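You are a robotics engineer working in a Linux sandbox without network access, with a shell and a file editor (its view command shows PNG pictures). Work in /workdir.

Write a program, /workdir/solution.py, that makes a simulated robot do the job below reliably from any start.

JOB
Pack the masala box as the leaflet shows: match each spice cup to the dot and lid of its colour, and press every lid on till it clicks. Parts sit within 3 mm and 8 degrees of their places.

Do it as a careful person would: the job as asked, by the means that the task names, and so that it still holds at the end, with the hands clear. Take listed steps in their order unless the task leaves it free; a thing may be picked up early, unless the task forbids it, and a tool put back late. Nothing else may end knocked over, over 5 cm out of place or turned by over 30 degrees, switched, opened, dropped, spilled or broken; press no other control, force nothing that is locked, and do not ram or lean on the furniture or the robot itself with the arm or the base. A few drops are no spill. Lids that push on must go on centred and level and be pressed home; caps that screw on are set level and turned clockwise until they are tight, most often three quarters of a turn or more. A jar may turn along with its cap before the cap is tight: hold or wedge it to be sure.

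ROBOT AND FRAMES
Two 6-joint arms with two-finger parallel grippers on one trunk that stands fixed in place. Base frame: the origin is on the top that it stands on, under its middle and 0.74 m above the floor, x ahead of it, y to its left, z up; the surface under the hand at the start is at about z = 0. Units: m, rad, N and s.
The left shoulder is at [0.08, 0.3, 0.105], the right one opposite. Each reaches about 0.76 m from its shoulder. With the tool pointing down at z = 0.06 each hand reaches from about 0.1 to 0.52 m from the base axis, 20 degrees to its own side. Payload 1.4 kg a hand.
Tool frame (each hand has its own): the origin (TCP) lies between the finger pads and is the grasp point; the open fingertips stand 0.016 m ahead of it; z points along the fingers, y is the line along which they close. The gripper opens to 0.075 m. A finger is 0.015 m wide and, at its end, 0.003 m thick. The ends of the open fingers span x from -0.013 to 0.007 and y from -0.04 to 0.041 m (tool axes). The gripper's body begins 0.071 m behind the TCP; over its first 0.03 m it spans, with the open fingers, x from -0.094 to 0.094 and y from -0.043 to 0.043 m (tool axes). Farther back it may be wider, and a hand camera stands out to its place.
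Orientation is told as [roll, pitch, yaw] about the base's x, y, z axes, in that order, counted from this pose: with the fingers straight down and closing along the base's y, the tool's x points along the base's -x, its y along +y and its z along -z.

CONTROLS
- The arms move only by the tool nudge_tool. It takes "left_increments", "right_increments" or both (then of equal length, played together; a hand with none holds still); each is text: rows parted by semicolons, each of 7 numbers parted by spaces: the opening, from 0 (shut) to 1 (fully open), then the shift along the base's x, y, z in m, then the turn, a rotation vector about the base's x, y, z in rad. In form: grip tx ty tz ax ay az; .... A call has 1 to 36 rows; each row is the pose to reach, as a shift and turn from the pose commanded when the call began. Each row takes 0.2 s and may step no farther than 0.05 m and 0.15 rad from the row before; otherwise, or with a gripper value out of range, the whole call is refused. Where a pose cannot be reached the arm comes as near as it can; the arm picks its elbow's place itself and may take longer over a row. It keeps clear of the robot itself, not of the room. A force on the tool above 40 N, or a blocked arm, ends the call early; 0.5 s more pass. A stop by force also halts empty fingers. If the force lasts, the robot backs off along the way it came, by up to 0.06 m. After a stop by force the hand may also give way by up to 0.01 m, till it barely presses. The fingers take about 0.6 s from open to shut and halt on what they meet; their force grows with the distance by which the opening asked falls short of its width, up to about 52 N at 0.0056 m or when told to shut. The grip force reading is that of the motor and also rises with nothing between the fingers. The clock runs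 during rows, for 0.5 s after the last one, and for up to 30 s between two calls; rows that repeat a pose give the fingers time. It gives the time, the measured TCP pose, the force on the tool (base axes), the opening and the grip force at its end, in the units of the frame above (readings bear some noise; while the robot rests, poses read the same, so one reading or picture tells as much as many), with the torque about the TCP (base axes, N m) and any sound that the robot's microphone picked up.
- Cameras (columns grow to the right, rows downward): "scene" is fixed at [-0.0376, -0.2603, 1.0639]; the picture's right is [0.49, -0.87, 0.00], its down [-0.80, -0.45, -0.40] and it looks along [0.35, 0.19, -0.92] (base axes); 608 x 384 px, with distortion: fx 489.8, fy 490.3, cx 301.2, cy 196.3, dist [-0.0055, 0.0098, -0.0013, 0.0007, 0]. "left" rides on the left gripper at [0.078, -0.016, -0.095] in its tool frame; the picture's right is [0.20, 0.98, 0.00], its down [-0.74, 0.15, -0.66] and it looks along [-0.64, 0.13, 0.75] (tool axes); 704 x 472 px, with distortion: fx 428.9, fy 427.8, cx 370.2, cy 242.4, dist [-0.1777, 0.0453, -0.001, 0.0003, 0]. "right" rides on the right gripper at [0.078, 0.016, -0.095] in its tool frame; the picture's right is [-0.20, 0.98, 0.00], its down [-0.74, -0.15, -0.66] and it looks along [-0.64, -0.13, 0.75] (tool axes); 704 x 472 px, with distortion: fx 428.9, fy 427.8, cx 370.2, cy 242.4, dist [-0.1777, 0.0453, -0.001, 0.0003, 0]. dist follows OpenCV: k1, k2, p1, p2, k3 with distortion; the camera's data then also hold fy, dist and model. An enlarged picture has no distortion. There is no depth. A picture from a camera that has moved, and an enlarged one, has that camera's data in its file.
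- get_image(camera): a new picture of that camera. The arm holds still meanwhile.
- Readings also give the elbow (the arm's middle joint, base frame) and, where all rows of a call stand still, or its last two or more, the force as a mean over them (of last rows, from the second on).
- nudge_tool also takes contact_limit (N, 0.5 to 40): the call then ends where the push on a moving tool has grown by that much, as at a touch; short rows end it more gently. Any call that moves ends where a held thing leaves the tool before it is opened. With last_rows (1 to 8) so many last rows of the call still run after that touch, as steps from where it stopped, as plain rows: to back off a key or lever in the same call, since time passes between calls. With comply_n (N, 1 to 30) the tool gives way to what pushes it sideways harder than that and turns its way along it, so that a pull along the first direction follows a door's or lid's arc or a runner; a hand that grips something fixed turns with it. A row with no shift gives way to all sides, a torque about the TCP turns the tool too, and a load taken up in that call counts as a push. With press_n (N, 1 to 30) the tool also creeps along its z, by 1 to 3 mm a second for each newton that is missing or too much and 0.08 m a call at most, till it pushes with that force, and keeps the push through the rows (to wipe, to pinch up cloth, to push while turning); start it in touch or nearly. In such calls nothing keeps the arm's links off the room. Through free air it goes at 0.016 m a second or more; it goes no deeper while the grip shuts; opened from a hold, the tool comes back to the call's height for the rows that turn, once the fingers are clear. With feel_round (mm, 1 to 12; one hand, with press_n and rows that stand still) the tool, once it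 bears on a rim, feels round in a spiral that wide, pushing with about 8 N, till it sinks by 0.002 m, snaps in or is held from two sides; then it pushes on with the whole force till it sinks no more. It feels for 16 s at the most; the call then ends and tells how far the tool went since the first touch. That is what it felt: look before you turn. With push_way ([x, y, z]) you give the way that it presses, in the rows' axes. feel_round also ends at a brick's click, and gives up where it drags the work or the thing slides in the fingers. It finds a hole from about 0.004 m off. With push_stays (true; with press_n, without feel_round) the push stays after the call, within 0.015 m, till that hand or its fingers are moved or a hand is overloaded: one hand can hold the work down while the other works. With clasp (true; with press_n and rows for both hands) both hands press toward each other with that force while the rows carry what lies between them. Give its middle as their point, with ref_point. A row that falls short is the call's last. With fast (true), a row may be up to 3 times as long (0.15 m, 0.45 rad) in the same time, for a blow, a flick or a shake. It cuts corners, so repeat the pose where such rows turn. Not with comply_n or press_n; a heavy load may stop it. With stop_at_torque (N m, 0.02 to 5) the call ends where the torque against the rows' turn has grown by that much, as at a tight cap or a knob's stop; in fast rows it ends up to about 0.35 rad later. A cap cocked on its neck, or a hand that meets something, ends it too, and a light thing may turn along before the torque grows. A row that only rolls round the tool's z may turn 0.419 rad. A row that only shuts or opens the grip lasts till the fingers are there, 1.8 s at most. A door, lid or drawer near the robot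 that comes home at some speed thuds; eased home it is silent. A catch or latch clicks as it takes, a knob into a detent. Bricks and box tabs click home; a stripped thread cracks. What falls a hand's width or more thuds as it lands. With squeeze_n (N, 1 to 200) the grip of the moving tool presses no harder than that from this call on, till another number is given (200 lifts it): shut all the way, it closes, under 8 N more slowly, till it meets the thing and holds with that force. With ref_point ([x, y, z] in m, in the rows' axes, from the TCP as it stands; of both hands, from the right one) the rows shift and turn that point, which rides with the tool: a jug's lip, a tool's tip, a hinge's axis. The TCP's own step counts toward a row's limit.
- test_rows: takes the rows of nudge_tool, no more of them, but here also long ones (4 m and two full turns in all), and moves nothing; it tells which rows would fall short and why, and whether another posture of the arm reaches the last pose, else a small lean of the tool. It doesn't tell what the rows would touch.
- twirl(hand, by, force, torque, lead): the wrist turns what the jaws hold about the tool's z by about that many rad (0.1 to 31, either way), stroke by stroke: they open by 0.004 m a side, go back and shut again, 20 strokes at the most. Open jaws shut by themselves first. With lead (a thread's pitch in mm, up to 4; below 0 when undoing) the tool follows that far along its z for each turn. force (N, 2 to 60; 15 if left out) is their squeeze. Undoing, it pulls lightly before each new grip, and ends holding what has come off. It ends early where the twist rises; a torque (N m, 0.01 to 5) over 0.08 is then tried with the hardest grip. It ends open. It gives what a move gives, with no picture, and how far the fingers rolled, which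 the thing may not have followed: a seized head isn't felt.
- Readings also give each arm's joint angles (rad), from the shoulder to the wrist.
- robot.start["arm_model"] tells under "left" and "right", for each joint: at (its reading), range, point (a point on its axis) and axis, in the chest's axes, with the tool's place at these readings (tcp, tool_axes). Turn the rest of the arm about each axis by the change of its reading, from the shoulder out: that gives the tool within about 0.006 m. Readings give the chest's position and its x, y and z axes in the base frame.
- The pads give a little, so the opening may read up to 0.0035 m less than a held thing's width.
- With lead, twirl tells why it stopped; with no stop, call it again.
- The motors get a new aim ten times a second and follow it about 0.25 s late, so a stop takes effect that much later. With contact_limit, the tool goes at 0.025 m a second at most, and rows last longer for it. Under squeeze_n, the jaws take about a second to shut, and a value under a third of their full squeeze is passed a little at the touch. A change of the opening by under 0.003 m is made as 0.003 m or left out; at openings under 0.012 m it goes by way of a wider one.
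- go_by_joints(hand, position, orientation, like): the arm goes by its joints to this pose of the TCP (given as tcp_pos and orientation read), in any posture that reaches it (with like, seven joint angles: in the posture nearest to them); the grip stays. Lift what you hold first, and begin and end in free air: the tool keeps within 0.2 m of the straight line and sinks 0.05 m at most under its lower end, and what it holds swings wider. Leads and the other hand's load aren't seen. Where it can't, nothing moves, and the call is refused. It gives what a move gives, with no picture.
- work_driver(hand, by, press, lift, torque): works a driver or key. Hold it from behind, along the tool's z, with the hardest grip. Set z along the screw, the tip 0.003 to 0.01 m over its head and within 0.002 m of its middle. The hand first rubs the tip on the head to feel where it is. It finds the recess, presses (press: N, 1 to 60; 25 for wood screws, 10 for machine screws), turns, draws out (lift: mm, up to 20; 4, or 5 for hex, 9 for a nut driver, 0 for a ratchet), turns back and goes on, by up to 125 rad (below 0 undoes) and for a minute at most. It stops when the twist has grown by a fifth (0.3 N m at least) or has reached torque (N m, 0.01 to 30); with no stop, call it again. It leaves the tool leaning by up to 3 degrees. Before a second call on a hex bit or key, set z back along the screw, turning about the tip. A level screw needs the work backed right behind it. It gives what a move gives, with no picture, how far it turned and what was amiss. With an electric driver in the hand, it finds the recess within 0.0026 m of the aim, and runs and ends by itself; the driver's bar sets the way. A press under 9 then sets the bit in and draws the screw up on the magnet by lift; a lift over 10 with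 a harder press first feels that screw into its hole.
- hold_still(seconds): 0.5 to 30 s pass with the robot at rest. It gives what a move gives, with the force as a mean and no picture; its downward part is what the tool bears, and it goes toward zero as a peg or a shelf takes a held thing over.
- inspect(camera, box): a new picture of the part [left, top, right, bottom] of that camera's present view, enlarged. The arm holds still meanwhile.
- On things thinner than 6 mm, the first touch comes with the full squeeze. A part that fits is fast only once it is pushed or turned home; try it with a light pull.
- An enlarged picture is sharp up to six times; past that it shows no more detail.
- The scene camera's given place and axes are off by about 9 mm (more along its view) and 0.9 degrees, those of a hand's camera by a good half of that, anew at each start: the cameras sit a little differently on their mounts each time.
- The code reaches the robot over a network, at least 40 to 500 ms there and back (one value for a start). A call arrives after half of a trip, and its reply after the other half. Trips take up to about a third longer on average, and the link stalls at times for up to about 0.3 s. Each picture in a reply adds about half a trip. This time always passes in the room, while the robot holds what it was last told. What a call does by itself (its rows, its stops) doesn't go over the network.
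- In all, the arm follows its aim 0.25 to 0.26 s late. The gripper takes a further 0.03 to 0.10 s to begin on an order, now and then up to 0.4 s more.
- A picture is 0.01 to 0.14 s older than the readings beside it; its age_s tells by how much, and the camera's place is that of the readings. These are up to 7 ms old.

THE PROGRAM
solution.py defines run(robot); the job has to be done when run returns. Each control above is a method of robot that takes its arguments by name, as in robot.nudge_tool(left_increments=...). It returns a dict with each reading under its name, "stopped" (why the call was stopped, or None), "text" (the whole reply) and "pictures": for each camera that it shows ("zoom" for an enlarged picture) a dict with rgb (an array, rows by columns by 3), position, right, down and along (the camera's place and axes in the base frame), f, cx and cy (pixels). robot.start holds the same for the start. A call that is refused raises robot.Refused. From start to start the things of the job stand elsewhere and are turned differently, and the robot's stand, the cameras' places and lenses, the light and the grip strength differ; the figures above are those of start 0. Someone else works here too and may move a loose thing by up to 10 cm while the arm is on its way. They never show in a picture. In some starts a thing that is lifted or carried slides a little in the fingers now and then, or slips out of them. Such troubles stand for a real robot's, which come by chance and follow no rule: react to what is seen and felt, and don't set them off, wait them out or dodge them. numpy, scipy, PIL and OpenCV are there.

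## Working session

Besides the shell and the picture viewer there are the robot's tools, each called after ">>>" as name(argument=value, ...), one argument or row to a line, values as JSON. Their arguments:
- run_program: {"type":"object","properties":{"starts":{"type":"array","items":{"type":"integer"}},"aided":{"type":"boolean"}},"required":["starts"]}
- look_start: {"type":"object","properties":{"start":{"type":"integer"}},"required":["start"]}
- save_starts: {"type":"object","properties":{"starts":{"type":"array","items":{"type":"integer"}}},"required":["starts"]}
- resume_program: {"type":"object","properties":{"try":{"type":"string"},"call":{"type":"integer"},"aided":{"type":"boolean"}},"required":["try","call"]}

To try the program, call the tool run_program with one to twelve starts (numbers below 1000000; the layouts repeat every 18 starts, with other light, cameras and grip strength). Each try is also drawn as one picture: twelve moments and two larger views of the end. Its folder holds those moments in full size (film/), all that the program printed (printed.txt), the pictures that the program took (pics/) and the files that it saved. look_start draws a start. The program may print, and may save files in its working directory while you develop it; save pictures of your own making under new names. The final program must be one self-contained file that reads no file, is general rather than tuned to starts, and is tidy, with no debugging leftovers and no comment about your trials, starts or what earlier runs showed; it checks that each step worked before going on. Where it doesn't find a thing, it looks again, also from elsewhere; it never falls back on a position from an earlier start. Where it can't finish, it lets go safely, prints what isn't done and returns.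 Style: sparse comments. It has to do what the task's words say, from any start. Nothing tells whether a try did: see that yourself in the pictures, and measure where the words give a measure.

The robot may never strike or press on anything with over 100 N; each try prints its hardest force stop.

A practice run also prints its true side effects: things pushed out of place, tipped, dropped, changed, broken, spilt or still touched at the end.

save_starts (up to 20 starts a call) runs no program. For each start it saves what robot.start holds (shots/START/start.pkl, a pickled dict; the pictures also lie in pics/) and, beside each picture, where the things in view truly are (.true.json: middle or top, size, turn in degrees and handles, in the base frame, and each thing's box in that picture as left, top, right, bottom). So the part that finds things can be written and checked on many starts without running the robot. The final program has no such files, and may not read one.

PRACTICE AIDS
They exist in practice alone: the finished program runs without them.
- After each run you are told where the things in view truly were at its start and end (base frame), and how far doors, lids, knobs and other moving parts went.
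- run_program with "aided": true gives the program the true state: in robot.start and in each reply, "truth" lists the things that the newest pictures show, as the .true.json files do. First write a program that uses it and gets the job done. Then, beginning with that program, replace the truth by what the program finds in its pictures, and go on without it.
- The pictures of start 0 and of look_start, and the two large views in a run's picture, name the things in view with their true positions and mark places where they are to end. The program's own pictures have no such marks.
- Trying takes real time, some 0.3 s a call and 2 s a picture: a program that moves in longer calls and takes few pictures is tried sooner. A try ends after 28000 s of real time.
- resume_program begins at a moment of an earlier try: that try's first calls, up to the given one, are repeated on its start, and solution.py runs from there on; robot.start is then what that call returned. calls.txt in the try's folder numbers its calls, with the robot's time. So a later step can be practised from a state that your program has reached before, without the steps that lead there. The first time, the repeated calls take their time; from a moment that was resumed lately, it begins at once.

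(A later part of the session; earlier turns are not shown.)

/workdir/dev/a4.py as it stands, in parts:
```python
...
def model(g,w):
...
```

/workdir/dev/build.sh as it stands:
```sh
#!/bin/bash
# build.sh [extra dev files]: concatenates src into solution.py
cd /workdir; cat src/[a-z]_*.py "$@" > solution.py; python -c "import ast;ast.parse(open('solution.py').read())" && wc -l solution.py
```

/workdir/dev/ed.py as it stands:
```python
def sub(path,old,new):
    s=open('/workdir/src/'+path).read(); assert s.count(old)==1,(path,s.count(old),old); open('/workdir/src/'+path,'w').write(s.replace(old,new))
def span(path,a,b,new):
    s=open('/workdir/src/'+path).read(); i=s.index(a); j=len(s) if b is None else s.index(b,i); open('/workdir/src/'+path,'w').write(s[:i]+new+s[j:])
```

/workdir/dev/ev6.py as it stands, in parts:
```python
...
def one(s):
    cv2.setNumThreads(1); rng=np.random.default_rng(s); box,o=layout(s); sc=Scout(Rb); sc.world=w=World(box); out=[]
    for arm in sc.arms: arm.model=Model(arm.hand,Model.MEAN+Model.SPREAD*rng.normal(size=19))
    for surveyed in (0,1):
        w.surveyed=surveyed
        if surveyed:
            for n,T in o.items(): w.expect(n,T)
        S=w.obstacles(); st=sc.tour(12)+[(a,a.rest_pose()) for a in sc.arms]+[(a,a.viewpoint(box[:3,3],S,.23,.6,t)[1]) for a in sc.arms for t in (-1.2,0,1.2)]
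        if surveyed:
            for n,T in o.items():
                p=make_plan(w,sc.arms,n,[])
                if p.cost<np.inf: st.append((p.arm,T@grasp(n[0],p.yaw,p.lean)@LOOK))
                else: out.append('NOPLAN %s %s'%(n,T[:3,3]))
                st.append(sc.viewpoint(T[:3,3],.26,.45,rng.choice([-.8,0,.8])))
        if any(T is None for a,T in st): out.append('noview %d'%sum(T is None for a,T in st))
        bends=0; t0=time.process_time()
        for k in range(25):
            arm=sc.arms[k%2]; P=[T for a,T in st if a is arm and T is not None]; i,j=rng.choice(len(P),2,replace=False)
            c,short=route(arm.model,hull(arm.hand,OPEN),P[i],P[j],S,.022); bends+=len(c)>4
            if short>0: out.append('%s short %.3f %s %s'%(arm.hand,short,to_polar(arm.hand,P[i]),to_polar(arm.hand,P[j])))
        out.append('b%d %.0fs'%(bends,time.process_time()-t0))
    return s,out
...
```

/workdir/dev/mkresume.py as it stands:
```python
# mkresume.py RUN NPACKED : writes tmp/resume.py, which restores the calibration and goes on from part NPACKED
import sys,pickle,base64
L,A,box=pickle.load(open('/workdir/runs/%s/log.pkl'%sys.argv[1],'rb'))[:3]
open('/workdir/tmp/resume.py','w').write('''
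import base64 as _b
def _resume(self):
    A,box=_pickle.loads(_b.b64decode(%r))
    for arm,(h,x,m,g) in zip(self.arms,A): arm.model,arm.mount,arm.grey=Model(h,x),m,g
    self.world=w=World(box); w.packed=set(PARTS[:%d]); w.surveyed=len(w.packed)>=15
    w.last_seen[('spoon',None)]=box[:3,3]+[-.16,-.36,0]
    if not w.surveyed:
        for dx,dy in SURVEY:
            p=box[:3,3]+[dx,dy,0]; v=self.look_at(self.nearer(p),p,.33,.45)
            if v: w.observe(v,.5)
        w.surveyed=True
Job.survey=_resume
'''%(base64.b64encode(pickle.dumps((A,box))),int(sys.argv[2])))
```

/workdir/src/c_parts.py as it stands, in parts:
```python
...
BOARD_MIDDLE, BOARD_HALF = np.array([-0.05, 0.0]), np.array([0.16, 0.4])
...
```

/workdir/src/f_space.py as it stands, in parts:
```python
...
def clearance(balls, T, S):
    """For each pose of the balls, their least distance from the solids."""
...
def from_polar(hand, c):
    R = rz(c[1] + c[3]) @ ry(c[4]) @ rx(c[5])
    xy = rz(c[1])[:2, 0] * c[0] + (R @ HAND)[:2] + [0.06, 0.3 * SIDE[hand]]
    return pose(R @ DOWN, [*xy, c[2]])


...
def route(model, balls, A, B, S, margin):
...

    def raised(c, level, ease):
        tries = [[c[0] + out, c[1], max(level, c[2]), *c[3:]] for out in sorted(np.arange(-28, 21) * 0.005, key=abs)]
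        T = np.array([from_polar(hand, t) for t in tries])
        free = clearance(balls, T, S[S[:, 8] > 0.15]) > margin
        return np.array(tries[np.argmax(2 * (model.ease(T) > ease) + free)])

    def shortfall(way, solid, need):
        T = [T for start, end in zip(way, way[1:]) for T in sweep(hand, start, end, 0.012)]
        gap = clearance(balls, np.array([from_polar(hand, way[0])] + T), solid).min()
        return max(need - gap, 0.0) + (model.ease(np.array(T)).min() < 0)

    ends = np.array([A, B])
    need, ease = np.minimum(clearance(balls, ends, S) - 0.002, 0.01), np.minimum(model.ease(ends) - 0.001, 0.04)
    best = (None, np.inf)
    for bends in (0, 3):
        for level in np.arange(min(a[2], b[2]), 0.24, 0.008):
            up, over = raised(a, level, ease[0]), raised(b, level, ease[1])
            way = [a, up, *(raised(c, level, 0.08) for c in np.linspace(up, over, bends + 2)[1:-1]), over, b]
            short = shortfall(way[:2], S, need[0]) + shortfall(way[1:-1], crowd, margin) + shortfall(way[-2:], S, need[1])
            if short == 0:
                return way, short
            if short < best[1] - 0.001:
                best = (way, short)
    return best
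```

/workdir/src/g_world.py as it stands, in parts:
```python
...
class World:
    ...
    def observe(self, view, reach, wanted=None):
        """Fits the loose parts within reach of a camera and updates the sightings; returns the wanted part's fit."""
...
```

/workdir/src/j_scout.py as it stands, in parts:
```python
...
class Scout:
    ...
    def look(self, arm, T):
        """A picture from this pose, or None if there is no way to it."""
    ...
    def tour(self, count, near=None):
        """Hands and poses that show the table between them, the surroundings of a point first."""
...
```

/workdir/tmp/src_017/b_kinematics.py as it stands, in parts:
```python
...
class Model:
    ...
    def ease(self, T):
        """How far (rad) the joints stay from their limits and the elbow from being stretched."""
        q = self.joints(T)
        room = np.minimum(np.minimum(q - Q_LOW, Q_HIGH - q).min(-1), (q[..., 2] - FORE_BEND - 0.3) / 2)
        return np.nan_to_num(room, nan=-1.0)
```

```bash
cd /workdir; cat >> dev/lay.py <<'E'
def true_ground(w):
    nx,ny=(len(np.arange(a,b,.005)) for a,b in zip(w.low,w.high)); off=(abs(w.cells-w.box[:2,3]-BOARD_MIDDLE)-BOARD_HALF).max(1)
    w.ground=np.array([off<0,(off>0)&(off<.09)],np.float32).reshape(2,nx,ny)
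E
sed -i 's/sc.world=w=World(box); out=\[\]/sc.world=w=World(box); true_ground(w); out=[]/' dev/ev6.py; OMP_NUM_THREADS=1 python dev/ev6.py
```

```text
0 | right short 1.000 [0.26 1.2  0.15 1.5  0.3  0.  ] [ 0.32 -0.    0.15 -1.5   0.3   0.  ] | b0 0s | b0 0s
1 | right short 1.000 [0.32 0.4  0.15 1.5  0.3  0.  ] [ 0.4   0.29  0.15 -1.7   0.1   0.  ] | b1 1s | b0 0s
2 | b0 0s | b0 0s
3 | right short 1.000 [ 0.26 -0.    0.19  1.   -0.3   0.  ] [ 0.38  0.6   0.15 -1.5   0.3  -0.  ] | b2 1s | b0 0s
4 | b0 0s | b0 0s
5 | b0 0s | b0 0s
6 | b0 0s | b0 0s
7 | right short 1.000 [ 0.28  0.4   0.17 -0.06 -0.2   0.  ] [ 0.26 -0.2   0.15 -1.5   0.3  -0.  ] | right short 1.000 [ 0.29  0.04  0.16  1.05 -0.3   0.  ] [ 0.26 -0.2   0.15 -1.5   0.3  -0.  ] | b0 1s | b0 0s
8 | b0 0s | right short 1.000 [0.32 0.6  0.15 1.5  0.3  0.  ] [ 0.38  1.2   0.15 -1.   -0.3   0.  ] | right short 1.000 [ 0.32  0.8   0.15  0.   -0.3  -0.  ] [0.32 0.6  0.15 1.5  0.3  0.  ] | b0 1s
9 | left short 1.000 [ 0.36 -0.61  0.17 -0.92 -0.2   0.  ] [ 0.38 -0.8   0.15  1.5   0.3   0.  ] | left short 1.000 [ 0.38 -0.8   0.15  1.5   0.3   0.  ] [ 0.26 -0.    0.19 -1.   -0.3   0.  ] | b0 1s | b0 0s
10 | b0 0s | b0 0s
11 | b0 0s | right short 1.000 [0.38 0.8  0.15 1.5  0.3  0.  ] [ 0.28  0.69  0.14 -0.73  0.1   0.  ] | b0 1s
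12 | right short 1.000 [ 0.38 -0.4   0.19  0.5  -0.3   0.  ] [0.37 0.53 0.15 1.56 0.3  0.  ] | b0 0s | b0 0s
13 | b1 0s | b0 0s
14 | b0 0s | b0 0s
15 | b0 0s | b0 0s
16 | b0 0s | b0 0s
17 | right short 1.000 [ 0.33  0.61  0.17 -0.06 -0.2  -0.  ] [ 0.32 -0.    0.15 -1.5   0.3   0.  ] | b0 0s | b0 0s
```

```bash
cd /workdir; cat > tmp/e.py <<'E'
exec(open('/workdir/dev/ed.py').read())
span('f_space.py','    def raised(','    def shortfall','''    def raised(c, level, ease, nods=(0,)):
        tries = [[c[0] + out, c[1], max(level, c[2]), c[3], c[4] - nod, c[5]]
                 for nod in nods for out in sorted(np.arange(-28, 13) * 0.005, key=abs)]
        T = np.array([from_polar(hand, t) for t in tries])
        free = clearance(balls, T, S[S[:, 8] > 0.15]) > margin
        return np.array(tries[np.argmax(2 * (model.ease(T) > ease) + free)])

''')
sub('f_space.py','''            way = [a, up, *(raised(c, level, 0.08) for c in np.linspace(up, over, bends + 2)[1:-1]), over, b]
''','''            via = [raised(c, level, 0.1, (0, 0.15, 0.3, 0.45)) for c in np.linspace(up, over, bends + 2)[1:-1]]
            way = [a, up, *via, over, b]
''')
E
python tmp/e.py;  OMP_NUM_THREADS=1 python dev/ev6.py
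```

```text
0 | b1 0s | b0 0s
1 | b2 0s | b0 0s
2 | b0 0s | b0 0s
3 | b3 0s | b0 0s
4 | b0 0s | b0 0s
5 | b0 0s | b0 0s
6 | b0 0s | b0 0s
7 | b2 0s | b0 0s
8 | b0 0s | b2 1s
9 | b2 0s | b0 0s
10 | b0 0s | b0 0s
11 | b0 0s | b1 1s
12 | b1 0s | b0 0s
13 | b1 0s | b0 0s
14 | b0 0s | b0 0s
15 | b0 0s | b0 0s
16 | b0 0s | b0 0s
17 | b1 0s | b0 0s
```

```bash
cd /workdir; python - <<'E'
s=open('dev/mkresume.py').read()
i=s.index("        for dx,dy in SURVEY"); j=s.index("        w.surveyed=True")
s=s[:i]+"""        for arm,T in sorted(self.tour(8),key=lambda s:s[0].hand):
            v=self.look(arm,T)
            if v: w.observe(v,.5)
"""+s[j:]
open('dev/mkresume.py','w').write(s)
E
dev/build.sh dev/trace.py
```

```text
1735 solution.py
```

>>> run_program(
  starts=[37,38,41,42,43,45,46,47,49,50,52,53],
)

```text
start 37: the program did not end by itself; ended at 57 s after 34 calls; force stops 0; side effects: none; picture: runs/018_start37/film.png
truly, at the start (base frame, m): turmeric cup middle [0.495, 0.0, 0.03], turned -90.0 degrees; chilli cup middle [0.4, 0.221, 0.03], turned 170.0 degrees; fennel cup middle [0.495, 0.09, 0.03], turned -90.0 degrees; salt cup middle [0.42, 0.007, 0.03], turned 30.0 degrees; mustard cup middle [0.539, 0.228, 0.03], turned 103.0 degrees; cumin cup middle [0.305, 0.0, 0.03], turned -90.0 degrees; coriander cup middle [0.405, 0.138, 0.03], turned 67.0 degrees; spice cup lid middle [0.215, 0.001, 0.024], turned 61.0 degrees; spice cup lid middle [0.29, 0.09, 0.025], turned -90.0 degrees; spice cup lid middle [0.243, -0.346, 0.025], turned 180.0 degrees; spice cup lid middle [0.267, -0.465, 0.025], turned -90.0 degrees; spice cup lid middle [0.265, -0.26, 0.025], turned -90.0 degrees; spice cup lid middle [0.244, 0.185, 0.025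], turned 57.0 degrees; spice cup lid middle [0.277, -0.114, 0.025], turned 31.0 degrees; masala box lid middle [0.428, -0.45, 0.042], turned -90.0 degrees; masala box middle [0.43, -0.184, 0.032], turned -90.0 degrees
truly, at the end (base frame, m): turmeric cup middle [0.495, 0.0, 0.03], turned -90.0 degrees; chilli cup middle [0.4, 0.221, 0.03], turned 170.0 degrees; fennel cup middle [0.495, 0.09, 0.03], turned -90.0 degrees; salt cup middle [0.42, 0.007, 0.03], turned 30.0 degrees; mustard cup middle [0.539, 0.228, 0.03], turned 103.0 degrees; cumin cup middle [0.305, 0.0, 0.03], turned -90.0 degrees; coriander cup middle [0.405, 0.138, 0.03], turned 67.0 degrees; spice spoon middle [0.271, -0.53, 0.059], turned -90.0 degrees; spice cup lid middle [0.215, 0.001, 0.024], turned 61.0 degrees; spice cup lid middle [0.29, 0.09, 0.025], turned -90.0 degrees; spice cup lid middle [0.243, -0.346, 0.025], turned 180.0 degrees; spice cup lid middle [0.267, -0.465, 0.025], turned -90.0 degrees; spice cup lid middle [0.265, -0.26, 0.025], turned -90.0 degrees; spice cup lid middle [0.244, 0.185, 0.025], turned 57.0 degrees; spice cup lid middle [0.277, -0.114, 0.025], turned 31.0 degrees; masala box lid middle [0.428, -0.45, 0.042], turned -90.0 degrees

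start 38: the program ran to its end; ended at 786 s after 466 calls; force stops 0; side effects: none; picture: runs/018_start38/film.png
truly, at the start (base frame, m): turmeric cup middle [0.45, 0.129, 0.03], turned 11.0 degrees; chilli cup middle [0.341, 0.393, 0.026], turned -153.0 degrees; fennel cup middle [0.433, 0.219, 0.03], turned 79.0 degrees; salt cup middle [0.363, 0.138, 0.03], turned 89.0 degrees; mustard cup middle [0.472, 0.302, 0.03], turned -134.0 degrees; cumin cup middle [0.16, 0.241, 0.027], turned 4.0 degrees; coriander cup middle [0.252, 0.258, 0.03], turned 169.0 degrees; spice spoon middle [0.221, -0.38, 0.059], turned -90.0 degrees; spice cup lid middle [0.186, -0.013, 0.025], turned -11.0 degrees; spice cup lid middle [0.172, 0.161, 0.025], turned 176.0 degrees; spice cup lid middle [0.19, -0.312, 0.025], turned -2.0 degrees; spice cup lid middle [0.215, -0.11, 0.025], turned -90.0 degrees; spice cup lid middle [0.187, 0.366, 0.024], turned -42.0 degrees; spice cup lid middle [0.215, 0.068, 0.025], turned -90.0 degrees; masala box lid middle [0.378, -0.3, 0.042], turned -90.0 degrees; masala box middle [0.38, -0.034, 0.032], turned -90.0 degrees
truly, at the end (base frame, m): turmeric cup middle [0.38, -0.021, 0.034], turned -21.0 degrees; chilli cup middle [0.381, -0.084, 0.034], turned 91.0 degrees; fennel cup middle [0.435, -0.053, 0.034], turned 86.0 degrees; salt cup middle [0.435, 0.01, 0.034], turned 83.0 degrees; mustard cup middle [0.381, 0.042, 0.034], turned 157.0 degrees; cumin cup middle [0.327, 0.011, 0.034], turned 2.0 degrees; coriander cup middle [0.327, -0.052, 0.034], turned 178.0 degrees; spice spoon middle [0.381, -0.142, 0.063], turned -89.0 degrees; spice cup lid middle [0.38, -0.021, 0.058], turned 14.0 degrees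; spice cup lid middle [0.381, -0.084, 0.058], turned 137.0 degrees; spice cup lid middle [0.435, -0.053, 0.058], turned 0.0 degrees; spice cup lid middle [0.435, 0.01, 0.058], turned 41.0 degrees; spice cup lid middle [0.381, 0.042, 0.058], turned -60.0 degrees; spice cup lid middle [0.327, 0.011, 0.058], turned -75.0 degrees; spice cup lid middle [0.327, -0.052, 0.058], turned -88.0 degrees; masala box lid middle [0.381, -0.02, 0.073], turned -44.0 degrees
 546.6 #297 MISHAP ('lid', 'white') the robot is in its own way
 785.5 end cpu 129 pics 109 calls 447 packed 16

start 41: the simulator could not run this start; take another

start 42: the program did not end by itself; ended at 53 s after 32 calls; force stops 0; side effects: none; picture: runs/018_start42/film.png
truly, at the start (base frame, m): turmeric cup middle [0.445, 0.05, 0.03], turned -90.0 degrees; chilli cup middle [0.35, 0.23, 0.03], turned -90.0 degrees; fennel cup middle [0.445, 0.14, 0.03], turned -90.0 degrees; salt cup middle [0.35, 0.05, 0.03], turned -90.0 degrees; mustard cup middle [0.456, 0.275, 0.03], turned -141.0 degrees; cumin cup middle [0.255, 0.05, 0.03], turned -90.0 degrees; coriander cup middle [0.377, 0.157, 0.03], turned 97.0 degrees; spice cup lid middle [0.215, -0.12, 0.025], turned -90.0 degrees; spice cup lid middle [0.217, 0.135, 0.025], turned 106.0 degrees; spice cup lid middle [0.215, -0.3, 0.025], turned -90.0 degrees; spice cup lid middle [0.222, -0.384, 0.025], turned 8.0 degrees; spice cup lid middle [0.217, -0.199, 0.025], turned 77.0 degrees; spice cup lid middle [0.242, 0.272, 0.025], turned 124.0 degrees; spice cup lid middle [0.159, -0.014, 0.022], turned -32.0 degrees; masala box lid middle [0.378, -0.4, 0.042], turned -90.0 degrees; masala box middle [0.38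, -0.134, 0.032], turned -90.0 degrees
truly, at the end (base frame, m): turmeric cup middle [0.445, 0.05, 0.03], turned -90.0 degrees; chilli cup middle [0.35, 0.23, 0.03], turned -90.0 degrees; fennel cup middle [0.445, 0.14, 0.03], turned -90.0 degrees; salt cup middle [0.35, 0.05, 0.03], turned -90.0 degrees; mustard cup middle [0.456, 0.275, 0.03], turned -141.0 degrees; cumin cup middle [0.255, 0.05, 0.03], turned -90.0 degrees; coriander cup middle [0.377, 0.157, 0.03], turned 97.0 degrees; spice spoon middle [0.221, -0.48, 0.059], turned -90.0 degrees; spice cup lid middle [0.215, -0.12, 0.025], turned -90.0 degrees; spice cup lid middle [0.215, -0.3, 0.025], turned -90.0 degrees; spice cup lid middle [0.222, -0.384, 0.025], turned 8.0 degrees; spice cup lid middle [0.217, -0.199, 0.025], turned 77.0 degrees; spice cup lid middle [0.242, 0.272, 0.025], turned 124.0 degrees; spice cup lid middle [0.159, -0.014, 0.022], turned -32.0 degrees; masala box lid middle [0.378, -0.4, 0.042], turned -90.0 degrees; spice parts board middle [0.33, -0.12, 0.017], turned -90.0 degrees

start 43: the program ran to its end; ended at 970 s after 498 calls; force stops 0; side effects: none; picture: runs/018_start43/film.png
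truly, at the start (base frame, m): turmeric cup middle [0.495, 0.0, 0.03], turned -90.0 degrees; chilli cup middle [0.356, 0.226, 0.03], turned -2.0 degrees; fennel cup middle [0.52, 0.136, 0.03], turned 75.0 degrees; salt cup middle [0.412, -0.01, 0.03], turned -163.0 degrees; mustard cup middle [0.533, 0.246, 0.025], turned 22.0 degrees; cumin cup middle [0.224, 0.064, 0.03], turned 1.0 degrees; coriander cup middle [0.207, 0.192, 0.026], turned 95.0 degrees; spice cup lid middle [0.207, -0.162, 0.021], turned -47.0 degrees; spice cup lid middle [0.304, 0.124, 0.025], turned 171.0 degrees; spice cup lid middle [0.231, -0.407, 0.025], turned 28.0 degrees; spice cup lid middle [0.207, -0.496, 0.021], turned -98.0 degrees; spice cup lid middle [0.215, -0.269, 0.024], turned -64.0 degrees; spice cup lid middle [0.411, 0.095, 0.025], turned 22.0 degrees; spice cup lid middle [0.209, -0.021, 0.022], turned 16.0 degrees; masala box lid middle [0.456, -0.546, 0.04], turned 24.0 degrees; masala box middle [0.43, -0.184, 0.032], turned -90.0 degrees
truly, at the end (base frame, m): turmeric cup middle [0.432, -0.169, 0.034], turned -113.0 degrees; chilli cup middle [0.432, -0.232, 0.034], turned -20.0 degrees; fennel cup middle [0.487, -0.201, 0.034], turned -24.0 degrees; salt cup middle [0.486, -0.137, 0.034], turned -163.0 degrees; mustard cup middle [0.432, -0.107, 0.034], turned -34.0 degrees; spice spoon middle [0.432, -0.291, 0.063], turned -90.0 degrees; spice cup lid middle [0.432, -0.169, 0.058], turned -50.0 degrees; spice cup lid middle [0.432, -0.232, 0.058], turned 120.0 degrees; spice cup lid middle [0.487, -0.201, 0.058], turned 85.0 degrees; spice cup lid middle [0.486, -0.137, 0.058], turned -13.0 degrees; spice cup lid middle [0.432, -0.107, 0.058], turned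 3.0 degrees; spice cup lid middle [0.378, -0.138, 0.058], turned 1.0 degrees; spice cup lid middle [0.377, -0.2, 0.058], turned -29.0 degrees; masala box lid middle [0.431, -0.17, 0.073], turned 77.0 degrees; spice parts board middle [0.38, -0.17, 0.017], turned -90.0 degrees; masala box middle [0.431, -0.184, 0.032], turned -90.0 degrees
 407.6 #170 MISHAP ('cup', 'black') it slipped out of the fingers
 515.5 #226 MISHAP ('cup', 'orange') the robot is in its own way
 970.3 end cpu 131 pics 116 calls 477 packed 16

start 45: the program ran to its end; ended at 774 s after 458 calls; force stops 0; side effects: none; picture: runs/018_start45/film.png
truly, at the start (base frame, m): turmeric cup middle [0.445, 0.15, 0.03], turned -90.0 degrees; chilli cup middle [0.35, 0.33, 0.03], turned -90.0 degrees; fennel cup middle [0.468, 0.241, 0.03], turned 73.0 degrees; salt cup middle [0.363, 0.202, 0.03], turned 140.0 degrees; mustard cup middle [0.445, 0.33, 0.03], turned -90.0 degrees; cumin cup middle [0.255, 0.15, 0.03], turned -90.0 degrees; coriander cup middle [0.193, 0.358, 0.03], turned -86.0 degrees; spice spoon middle [0.221, -0.38, 0.059], turned -90.0 degrees; spice cup lid middle [0.215, -0.02, 0.025], turned -90.0 degrees; spice cup lid middle [0.225, 0.223, 0.025], turned 1.0 degrees; spice cup lid middle [0.189, -0.21, 0.025], turned -83.0 degrees; spice cup lid middle [0.208, -0.307, 0.025], turned -48.0 degrees; spice cup lid middle [0.232, -0.126, 0.025], turned 5.0 degrees; spice cup lid middle [0.267, 0.327, 0.025], turned 0.0 degrees; spice cup lid middle [0.178, 0.149, 0.025], turned -175.0 degrees; masala box lid middle [0.449, -0.371, 0.039], turned -179.0 degrees
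truly, at the end (base frame, m): turmeric cup middle [0.381, -0.021, 0.034], turned -115.0 degrees; chilli cup middle [0.381, -0.084, 0.034], turned -176.0 degrees; fennel cup middle [0.436, -0.052, 0.034], turned 69.0 degrees; salt cup middle [0.436, 0.011, 0.034], turned -169.0 degrees; mustard cup middle [0.382, 0.043, 0.034], turned -164.0 degrees; cumin cup middle [0.327, 0.011, 0.034], turned -60.0 degrees; coriander cup middle [0.327, -0.052, 0.034], turned -144.0 degrees; spice spoon middle [0.382, -0.141, 0.063], turned -88.0 degrees; spice cup lid middle [0.381, -0.021, 0.058], turned -71.0 degrees; spice cup lid middle [0.381, -0.084, 0.058], turned -53.0 degrees; spice cup lid middle [0.436, -0.052, 0.058], turned -53.0 degrees; spice cup lid middle [0.436, 0.011, 0.058], turned -66.0 degrees; spice cup lid middle [0.382, 0.043, 0.058], turned 32.0 degrees; spice cup lid middle [0.327, 0.011, 0.058], turned -55.0 degrees; spice cup lid middle [0.327, -0.052, 0.058], turned 153.0 degrees; masala box lid middle [0.381, -0.02, 0.073], turned -128.0 degrees
 718.4 #409 MISHAP ('spoon', None) it does not go in
 774.2 end cpu 136 pics 110 calls 441 packed 16

start 46: the program ran to its end; ended at 736 s after 438 calls; force stops 0; side effects: none; picture: runs/018_start46/film.png
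truly, at the start (base frame, m): turmeric cup middle [0.505, 0.017, 0.03], turned 8.0 degrees; chilli cup middle [0.206, 0.113, 0.026], turned -101.0 degrees; fennel cup middle [0.479, 0.122, 0.03], turned 81.0 degrees; salt cup middle [0.4, 0.0, 0.03], turned -90.0 degrees; mustard cup middle [0.514, 0.209, 0.03], turned 149.0 degrees; cumin cup middle [0.236, 0.008, 0.03], turned -42.0 degrees; coriander cup middle [0.377, 0.171, 0.03], turned 35.0 degrees; spice cup lid middle [0.265, -0.17, 0.025], turned -90.0 degrees; spice cup lid middle [0.37, 0.073, 0.025], turned 9.0 degrees; spice cup lid middle [0.258, -0.368, 0.025], turned 0.0 degrees; spice cup lid middle [0.276, -0.456, 0.025], turned -46.0 degrees; spice cup lid middle [0.265, -0.26, 0.025], turned -90.0 degrees; spice cup lid middle [0.245, 0.243, 0.021], turned 98.0 degrees; spice cup lid middle [0.325, -0.017, 0.025], turned 98.0 degrees; masala box lid middle [0.451, -0.535, 0.041], turned 175.0 degrees; masala box middle [0.43, -0.184, 0.032], turned -90.0 degrees
truly, at the end (base frame, m): turmeric cup middle [0.431, -0.169, 0.034], turned -11.0 degrees; chilli cup middle [0.432, -0.232, 0.034], turned -70.0 degrees; fennel cup middle [0.486, -0.201, 0.034], turned -13.0 degrees; salt cup middle [0.487, -0.138, 0.034], turned -90.0 degrees; mustard cup middle [0.432, -0.106, 0.034], turned 82.0 degrees; cumin cup middle [0.378, -0.138, 0.034], turned -106.0 degrees; coriander cup middle [0.377, -0.202, 0.034], turned 7.0 degrees; spice spoon middle [0.431, -0.291, 0.063], turned -89.0 degrees; spice cup lid middle [0.431, -0.169, 0.058], turned -105.0 degrees; spice cup lid middle [0.432, -0.232, 0.058], turned -30.0 degrees; spice cup lid middle [0.486, -0.201, 0.058], turned 30.0 degrees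; spice cup lid middle [0.487, -0.138, 0.058], turned -1.0 degrees; spice cup lid middle [0.432, -0.106, 0.058], turned -75.0 degrees; spice cup lid middle [0.378, -0.138, 0.058], turned 90.0 degrees; spice cup lid middle [0.377, -0.202, 0.058], turned 71.0 degrees; masala box lid middle [0.431, -0.17, 0.073], turned -135.0 degrees
 736.1 end cpu 135 pics 101 calls 421 packed 16

start 47: the program ran to its end; ended at 724 s after 438 calls; force stops 0; side effects: none; picture: runs/018_start47/film.png
truly, at the start (base frame, m): chilli cup middle [0.397, 0.227, 0.03], turned 17.0 degrees; fennel cup middle [0.484, 0.094, 0.03], turned -180.0 degrees; salt cup middle [0.4, 0.0, 0.03], turned -90.0 degrees; mustard cup middle [0.521, 0.19, 0.03], turned -159.0 degrees; cumin cup middle [0.305, 0.0, 0.03], turned -90.0 degrees; coriander cup middle [0.403, 0.076, 0.03], turned -97.0 degrees; spice spoon middle [0.271, -0.53, 0.059], turned -90.0 degrees; spice cup lid middle [0.259, -0.13, 0.025], turned 52.0 degrees; spice cup lid middle [0.29, 0.122, 0.025], turned -118.0 degrees; spice cup lid middle [0.32, -0.352, 0.025], turned 178.0 degrees; spice cup lid middle [0.214, -0.482, 0.023], turned -81.0 degrees; spice cup lid middle [0.229, -0.31, 0.025], turned 90.0 degrees; spice cup lid middle [0.224, 0.224, 0.021], turned 48.0 degrees; spice cup lid middle [0.209, -0.017, 0.022], turned 115.0 degrees; masala box lid middle [0.45, -0.548, 0.041], turned -158.0 degrees; masala box middle [0.43, -0.184, 0.032], turned -90.0 degrees
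truly, at the end (base frame, m): turmeric cup middle [0.432, -0.171, 0.034], turned -106.0 degrees; chilli cup middle [0.432, -0.234, 0.034], turned -31.0 degrees; fennel cup middle [0.487, -0.202, 0.034], turned 130.0 degrees; salt cup middle [0.486, -0.138, 0.034], turned -92.0 degrees; mustard cup middle [0.432, -0.107, 0.034], turned 136.0 degrees; cumin cup middle [0.377, -0.139, 0.034], turned -145.0 degrees; coriander cup middle [0.377, -0.202, 0.034], turned -138.0 degrees; spice spoon middle [0.432, -0.292, 0.063], turned -89.0 degrees; spice cup lid middle [0.432, -0.171, 0.058], turned 30.0 degrees; spice cup lid middle [0.432, -0.234, 0.058], turned -169.0 degrees; spice cup lid middle [0.487, -0.202, 0.058], turned -158.0 degrees; spice cup lid middle [0.486, -0.138, 0.058], turned -21.0 degrees; spice cup lid middle [0.432, -0.107, 0.058], turned 153.0 degrees; spice cup lid middle [0.377, -0.139, 0.058], turned 59.0 degrees; spice cup lid middle [0.377, -0.202, 0.058], turned 74.0 degrees; masala box lid middle [0.431, -0.171, 0.073], turned -106.0 degrees
 724.0 end cpu 123 pics 102 calls 421 packed 16

start 49: the program ran to its end; ended at 773 s after 451 calls; force stops 0; side effects: none; picture: runs/018_start49/film.png
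truly, at the start (base frame, m): turmeric cup middle [0.495, 0.0, 0.03], turned -90.0 degrees; chilli cup middle [0.364, 0.169, 0.03], turned 25.0 degrees; fennel cup middle [0.495, 0.09, 0.03], turned -90.0 degrees; salt cup middle [0.414, -0.02, 0.03], turned -139.0 degrees; mustard cup middle [0.449, 0.177, 0.03], turned -75.0 degrees; cumin cup middle [0.235, 0.016, 0.03], turned 11.0 degrees; coriander cup middle [0.235, 0.145, 0.03], turned 32.0 degrees; spice cup lid middle [0.265, -0.17, 0.025], turned -90.0 degrees; spice cup lid middle [0.535, 0.234, 0.02], turned -112.0 degrees; spice cup lid middle [0.265, -0.35, 0.025], turned -90.0 degrees; spice cup lid middle [0.307, -0.43, 0.025], turned 172.0 degrees; spice cup lid middle [0.287, -0.265, 0.025], turned 91.0 degrees; spice cup lid middle [0.236, 0.242, 0.02], turned -100.0 degrees; spice cup lid middle [0.231, -0.077, 0.025], turned -22.0 degrees; masala box lid middle [0.468, -0.523, 0.041], turned -95.0 degrees; masala box middle [0.43, -0.184, 0.032], turned -90.0 degrees
truly, at the end (base frame, m): turmeric cup middle [0.432, -0.171, 0.034], turned -104.0 degrees; chilli cup middle [0.433, -0.234, 0.034], turned 59.0 degrees; fennel cup middle [0.487, -0.202, 0.034], turned -140.0 degrees; salt cup middle [0.487, -0.14, 0.034], turned -143.0 degrees; mustard cup middle [0.432, -0.108, 0.034], turned -135.0 degrees; cumin cup middle [0.377, -0.14, 0.034], turned -47.0 degrees; coriander cup middle [0.378, -0.203, 0.034], turned 22.0 degrees; spice spoon middle [0.433, -0.291, 0.063], turned -89.0 degrees; spice cup lid middle [0.432, -0.171, 0.058], turned -102.0 degrees; spice cup lid middle [0.433, -0.234, 0.058], turned 165.0 degrees; spice cup lid middle [0.487, -0.202, 0.058], turned -62.0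 degrees; spice cup lid middle [0.487, -0.14, 0.058], turned -138.0 degrees; spice cup lid middle [0.432, -0.108, 0.058], turned 109.0 degrees; spice cup lid middle [0.377, -0.14, 0.058], turned -103.0 degrees; spice cup lid middle [0.378, -0.203, 0.058], turned -54.0 degrees; masala box lid middle [0.432, -0.171, 0.073], turned -48.0 degrees
 239.5 #84 MISHAP ('cup', 'green') it slipped out of the fingers
 772.8 end cpu 133 pics 104 calls 433 packed 16

start 50: the program ran to its end; ended at 774 s after 452 calls; force stops 0; side effects: none; picture: runs/018_start50/film.png
truly, at the start (base frame, m): turmeric cup middle [0.495, 0.1, 0.03], turned -90.0 degrees; chilli cup middle [0.343, 0.27, 0.03], turned 80.0 degrees; fennel cup middle [0.521, 0.226, 0.03], turned -4.0 degrees; salt cup middle [0.4, 0.1, 0.03], turned -90.0 degrees; mustard cup middle [0.502, 0.345, 0.026], turned 44.0 degrees; cumin cup middle [0.326, 0.173, 0.03], turned -111.0 degrees; coriander cup middle [0.4, 0.19, 0.03], turned -90.0 degrees; spice spoon middle [0.271, -0.43, 0.059], turned -90.0 degrees; spice cup lid middle [0.237, -0.072, 0.025], turned -163.0 degrees; spice cup lid middle [0.237, 0.184, 0.025], turned -85.0 degrees; spice cup lid middle [0.265, -0.25, 0.025], turned -90.0 degrees; spice cup lid middle [0.224, -0.345, 0.025], turned 52.0 degrees; spice cup lid middle [0.247, -0.164, 0.025], turned 13.0 degrees; spice cup lid middle [0.207, 0.321, 0.02], turned 100.0 degrees; spice cup lid middle [0.321, 0.083, 0.025], turned -104.0 degrees; masala box lid middle [0.449, -0.456, 0.04], turned -168.0 degrees
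truly, at the end (base frame, m): turmeric cup middle [0.432, -0.069, 0.034], turned -111.0 degrees; chilli cup middle [0.432, -0.132, 0.034], turned 26.0 degrees; fennel cup middle [0.486, -0.1, 0.034], turned -118.0 degrees; salt cup middle [0.487, -0.038, 0.034], turned -87.0 degrees; cumin cup middle [0.377, -0.037, 0.034], turned -94.0 degrees; coriander cup middle [0.376, -0.1, 0.034], turned -177.0 degrees; spice spoon middle [0.433, -0.191, 0.063], turned -89.0 degrees; spice cup lid middle [0.432, -0.069, 0.058], turned 176.0 degrees; spice cup lid middle [0.432, -0.132, 0.058], turned -130.0 degrees; spice cup lid middle [0.486, -0.1, 0.058], turned -80.0 degrees; spice cup lid middle [0.487, -0.038, 0.058], turned 129.0 degrees; spice cup lid middle [0.431, -0.008, 0.058], turned 42.0 degrees; spice cup lid middle [0.377, -0.037, 0.058], turned -119.0 degrees; spice cup lid middle [0.376, -0.1, 0.058], turned -127.0 degrees; masala box lid middle [0.431, -0.07, 0.073], turned -115.0 degrees
 773.5 end cpu 131 pics 101 calls 435 packed 16

start 52: the program ran to its end; ended at 972 s after 513 calls; force stops 0; side effects: none; picture: runs/018_start52/film.png
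truly, at the start (base frame, m): turmeric cup middle [0.495, 0.1, 0.03], turned -90.0 degrees; chilli cup middle [0.41, 0.302, 0.03], turned 26.0 degrees; fennel cup middle [0.549, 0.2, 0.027], turned 63.0 degrees; salt cup middle [0.417, 0.097, 0.03], turned -179.0 degrees; mustard cup middle [0.535, 0.323, 0.03], turned -80.0 degrees; cumin cup middle [0.305, 0.1, 0.03], turned -90.0 degrees; coriander cup middle [0.413, 0.201, 0.03], turned 43.0 degrees; spice spoon middle [0.271, -0.43, 0.059], turned -90.0 degrees; spice cup lid middle [0.246, -0.143, 0.025], turned 114.0 degrees; spice cup lid middle [0.21, 0.158, 0.022], turned 77.0 degrees; spice cup lid middle [0.214, -0.238, 0.024], turned -98.0 degrees; spice cup lid middle [0.215, -0.457, 0.021], turned -160.0 degrees; spice cup lid middle [0.287, 0.264, 0.025], turned -178.0 degrees; spice cup lid middle [0.229, 0.043, 0.025], turned 168.0 degrees; masala box lid middle [0.464, -0.417, 0.041], turned 177.0 degrees; masala box middle [0.43, -0.084, 0.032], turned -90.0 degrees
truly, at the end (base frame, m): turmeric cup middle [0.432, -0.071, 0.034], turned -110.0 degrees; chilli cup middle [0.432, -0.133, 0.034], turned -36.0 degrees; fennel cup middle [0.485, -0.103, 0.034], turned -56.0 degrees; salt cup middle [0.487, -0.039, 0.034], turned -175.0 degrees; mustard cup middle [0.432, -0.008, 0.034], turned -153.0 degrees; cumin cup middle [0.377, -0.039, 0.034], turned -57.0 degrees; coriander cup middle [0.377, -0.101, 0.034], turned -43.0 degrees; spice spoon middle [0.432, -0.189, 0.063], turned -89.0 degrees; spice cup lid middle [0.432, -0.071, 0.058], turned 105.0 degrees; spice cup lid middle [0.432, -0.133, 0.058], turned 29.0 degrees; spice cup lid middle [0.485, -0.103, 0.058], turned 40.0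 degrees; spice cup lid middle [0.487, -0.039, 0.058], turned -172.0 degrees; spice cup lid middle [0.432, -0.008, 0.058], turned -84.0 degrees; spice cup lid middle [0.377, -0.039, 0.058], turned 143.0 degrees; spice cup lid middle [0.377, -0.101, 0.058], turned 137.0 degrees; masala box lid middle [0.431, -0.07, 0.073], turned -135.0 degrees
 904.7 #459 MISHAP ('spoon', None) it does not go in
 927.0 #471 MISHAP ('spoon', None) it is not where it was
 972.3 end cpu 166 pics 126 calls 495 packed 16

start 53: the program did not end by itself; ended at 61 s after 31 calls; force stops 0; side effects: none; picture: runs/018_start53/film.png
truly, at the start (base frame, m): turmeric cup middle [0.495, 0.1, 0.03], turned -90.0 degrees; chilli cup middle [0.37, 0.315, 0.03], turned -77.0 degrees; fennel cup middle [0.503, 0.201, 0.03], turned 110.0 degrees; salt cup middle [0.412, 0.121, 0.03], turned -173.0 degrees; mustard cup middle [0.419, 0.221, 0.03], turned -82.0 degrees; cumin cup middle [0.305, 0.1, 0.03], turned -90.0 degrees; coriander cup middle [0.328, 0.188, 0.03], turned 7.0 degrees; spice cup lid middle [0.208, 0.003, 0.022], turned 85.0 degrees; spice cup lid middle [0.221, 0.189, 0.025], turned -108.0 degrees; spice cup lid middle [0.395, -0.265, 0.025], turned -162.0 degrees; spice cup lid middle [0.265, -0.34, 0.025], turned -90.0 degrees; spice cup lid middle [0.287, -0.256, 0.025], turned 157.0 degrees; spice cup lid middle [0.284, 0.32, 0.025], turned -82.0 degrees; spice cup lid middle [0.269, -0.159, 0.025], turned 53.0 degrees; masala box lid middle [0.448, -0.438, 0.041], turned -5.0 degrees; masala box middle [0.43, -0.084, 0.032], turned -90.0 degrees
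truly, at the end (base frame, m): turmeric cup middle [0.495, 0.1, 0.03], turned -90.0 degrees; chilli cup middle [0.37, 0.315, 0.03], turned -77.0 degrees; fennel cup middle [0.503, 0.201, 0.03], turned 110.0 degrees; salt cup middle [0.412, 0.121, 0.03], turned -173.0 degrees; mustard cup middle [0.419, 0.221, 0.03], turned -82.0 degrees; cumin cup middle [0.305, 0.1, 0.03], turned -90.0 degrees; coriander cup middle [0.328, 0.188, 0.03], turned 7.0 degrees; spice spoon middle [0.271, -0.43, 0.059], turned -90.0 degrees; spice cup lid middle [0.208, 0.003, 0.022], turned 85.0 degrees; spice cup lid middle [0.221, 0.189, 0.025], turned -108.0 degrees; spice cup lid middle [0.395, -0.265, 0.025], turned -162.0 degrees; spice cup lid middle [0.265, -0.34, 0.025], turned -90.0 degrees; spice cup lid middle [0.287, -0.256, 0.025], turned 157.0 degrees; spice cup lid middle [0.284, 0.32, 0.025], turned -82.0 degrees; spice cup lid middle [0.269, -0.159, 0.025], turned 53.0 degrees; masala box lid middle [0.448, -0.438, 0.041], turned -5.0 degrees
```

```bash
cd /workdir; for s in 37 42 53; do echo == $s; cat runs/018_start$s/printed.txt; cat runs/018_start$s/trace.txt; tail -3 runs/018_start$s/calls.txt | cut -c1-200; ls runs/018_start$s; done; grep -h surveyed runs/018_*/trace.txt; for s in 38 43 45 46; do head -8 runs/018_start$s/trace.txt | cut -c1-150; done; free -m; nproc
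```

```text
== 37
   8.6 calibrate 3 [ 437. -170.   12.] -1.8 2.7
  26.4 calibrate 6 [ 437.6 -171.4   12. ] -0.5 2.5
32 54.9 s get_image
33 56.8 s nudge_tool
34 56.9 s get_image
calls.txt
film
film.png
pics
printed.txt
solution.py
trace.txt
== 42
  10.5 calibrate 3 [ 369.9 -111.4   12. ] 1.0 2.9
  27.9 calibrate 6 [ 378.9 -114.2   12. ] 0.2 3.2
30 50.5 s get_image
31 52.7 s nudge_tool
32 52.8 s get_image
calls.txt
film
film.png
pics
printed.txt
solution.py
trace.txt
== 53
   9.8 calibrate 3 [414.8 -64.7  12. ] 0.6 1.8
  23.8 calibrate 6 [414.7 -66.4  12. ] 0.6 2.3
29 58.1 s get_image
30 60.5 s nudge_tool
31 60.9 s get_image
calls.txt
film
film.png
pics
printed.txt
solution.py
trace.txt
  94.2 surveyed; missing [] cpu 87
 100.1 surveyed; missing [] cpu 80
  90.5 surveyed; missing [] cpu 88
 118.6 surveyed; missing [] cpu 95
 111.6 surveyed; missing [] cpu 86
 117.1 surveyed; missing [] cpu 87
  85.3 surveyed; missing [] cpu 89
 196.3 surveyed; missing [] cpu 116
  21.7 calibrate 3 [379.1 -17.1  12. ] 0.6 1.7
  35.7 calibrate 6 [380.9 -21.   12. ] 0.2 1.6
  94.2 calibrate 6 [380.9 -21.   12. ] 0.2 1.6
  94.2 calibrate 6 [380.9 -21.   12. ] 0.2 1.6
  94.2 surveyed; missing [] cpu 87
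  94.2 PLAN ('cup', 'yellow') [452.  139.6   7.6] t3 0.2 left [ 13.   0. -12.] None
 127.5 #40 observe ('cup', 'yellow') ('q0.75 s1.00 p0.81', [450.1, 127.5, 11.9], 0)
 142.3 #42   settled [-0.3 -0.2  0.8] [ 3.9 -1.4  1.1]
  12.9 calibrate 3 [ 425.2 -164.5   12. ] 1.0 3.7
  30.9 calibrate 6 [ 422.7 -164.3   12. ] 0.9 3.6
 100.1 calibrate 7 [ 422.9 -164.7   12. ] 0.9 4.0
 100.1 calibrate 9 [ 422.5 -164.9   12. ] 0.5 3.8
 100.1 surveyed; missing [] cpu 80
 100.1 PLAN ('cup', 'yellow') [486.2   5.8  11.2] t2 0.5 right [20.  0. 36.] None
 139.7 #35 observe ('cup', 'yellow') ('q0.67 s0.91 p0.63', [460.0, 53.2, 12.0], 0)
 139.7 PLAN ('cup', 'yellow') [460.   53.2  12. ] t0 0.8 right [26.  0. 41.] None
  15.6 calibrate 3 [377.  -19.1  12. ] 0.5 2.1
  29.7 calibrate 6 [376.4 -18.7  12. ] 0.6 2.1
  90.5 calibrate 6 [376.4 -18.6  12. ] 0.6 1.9
  90.5 calibrate 6 [376.5 -18.6  12. ] 0.6 1.9
  90.5 surveyed; missing [] cpu 88
  90.5 PLAN ('cup', 'yellow') [440.8 157.4  10.1] t1 0.1 left [ 13.   0. -21.] None
 123.1 #36 observe ('cup', 'yellow') ('q0.74 s1.00 p0.80', [438.9, 150.3, 11.1], 0)
 131.9 #39   settled [-0.  -0.   0.1] [-0.6 -0.3  4. ]
  11.9 calibrate 3 [ 414.6 -171.5   12. ] 0.1 2.3
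  27.2 calibrate 6 [ 436.4 -168.9   12. ] 0.6 2.4
 118.6 calibrate 7 [ 435.7 -168.8   12. ] 0.5 2.4
 118.6 calibrate 8 [ 433.5 -168.1   12. ] -0.0 3.5
 118.6 surveyed; missing [] cpu 95
 118.6 PLAN ('cup', 'yellow') [511.2  19.5   9.7] t2 1.2 right [32.  0. 35.] None
 160.6 #38 observe ('cup', 'yellow') ('q0.71 s1.00 p0.84', [506.2, 21.2, 11.8], 0)
 168.9 #43   settled [-0.1 -0.  -0.6] [-3.2  1.7 -1.2]
               total        used        free      shared  buff/cache   available
Mem:            3984         305        3734          13         137        3679
Swap:              0           0           0
2
```

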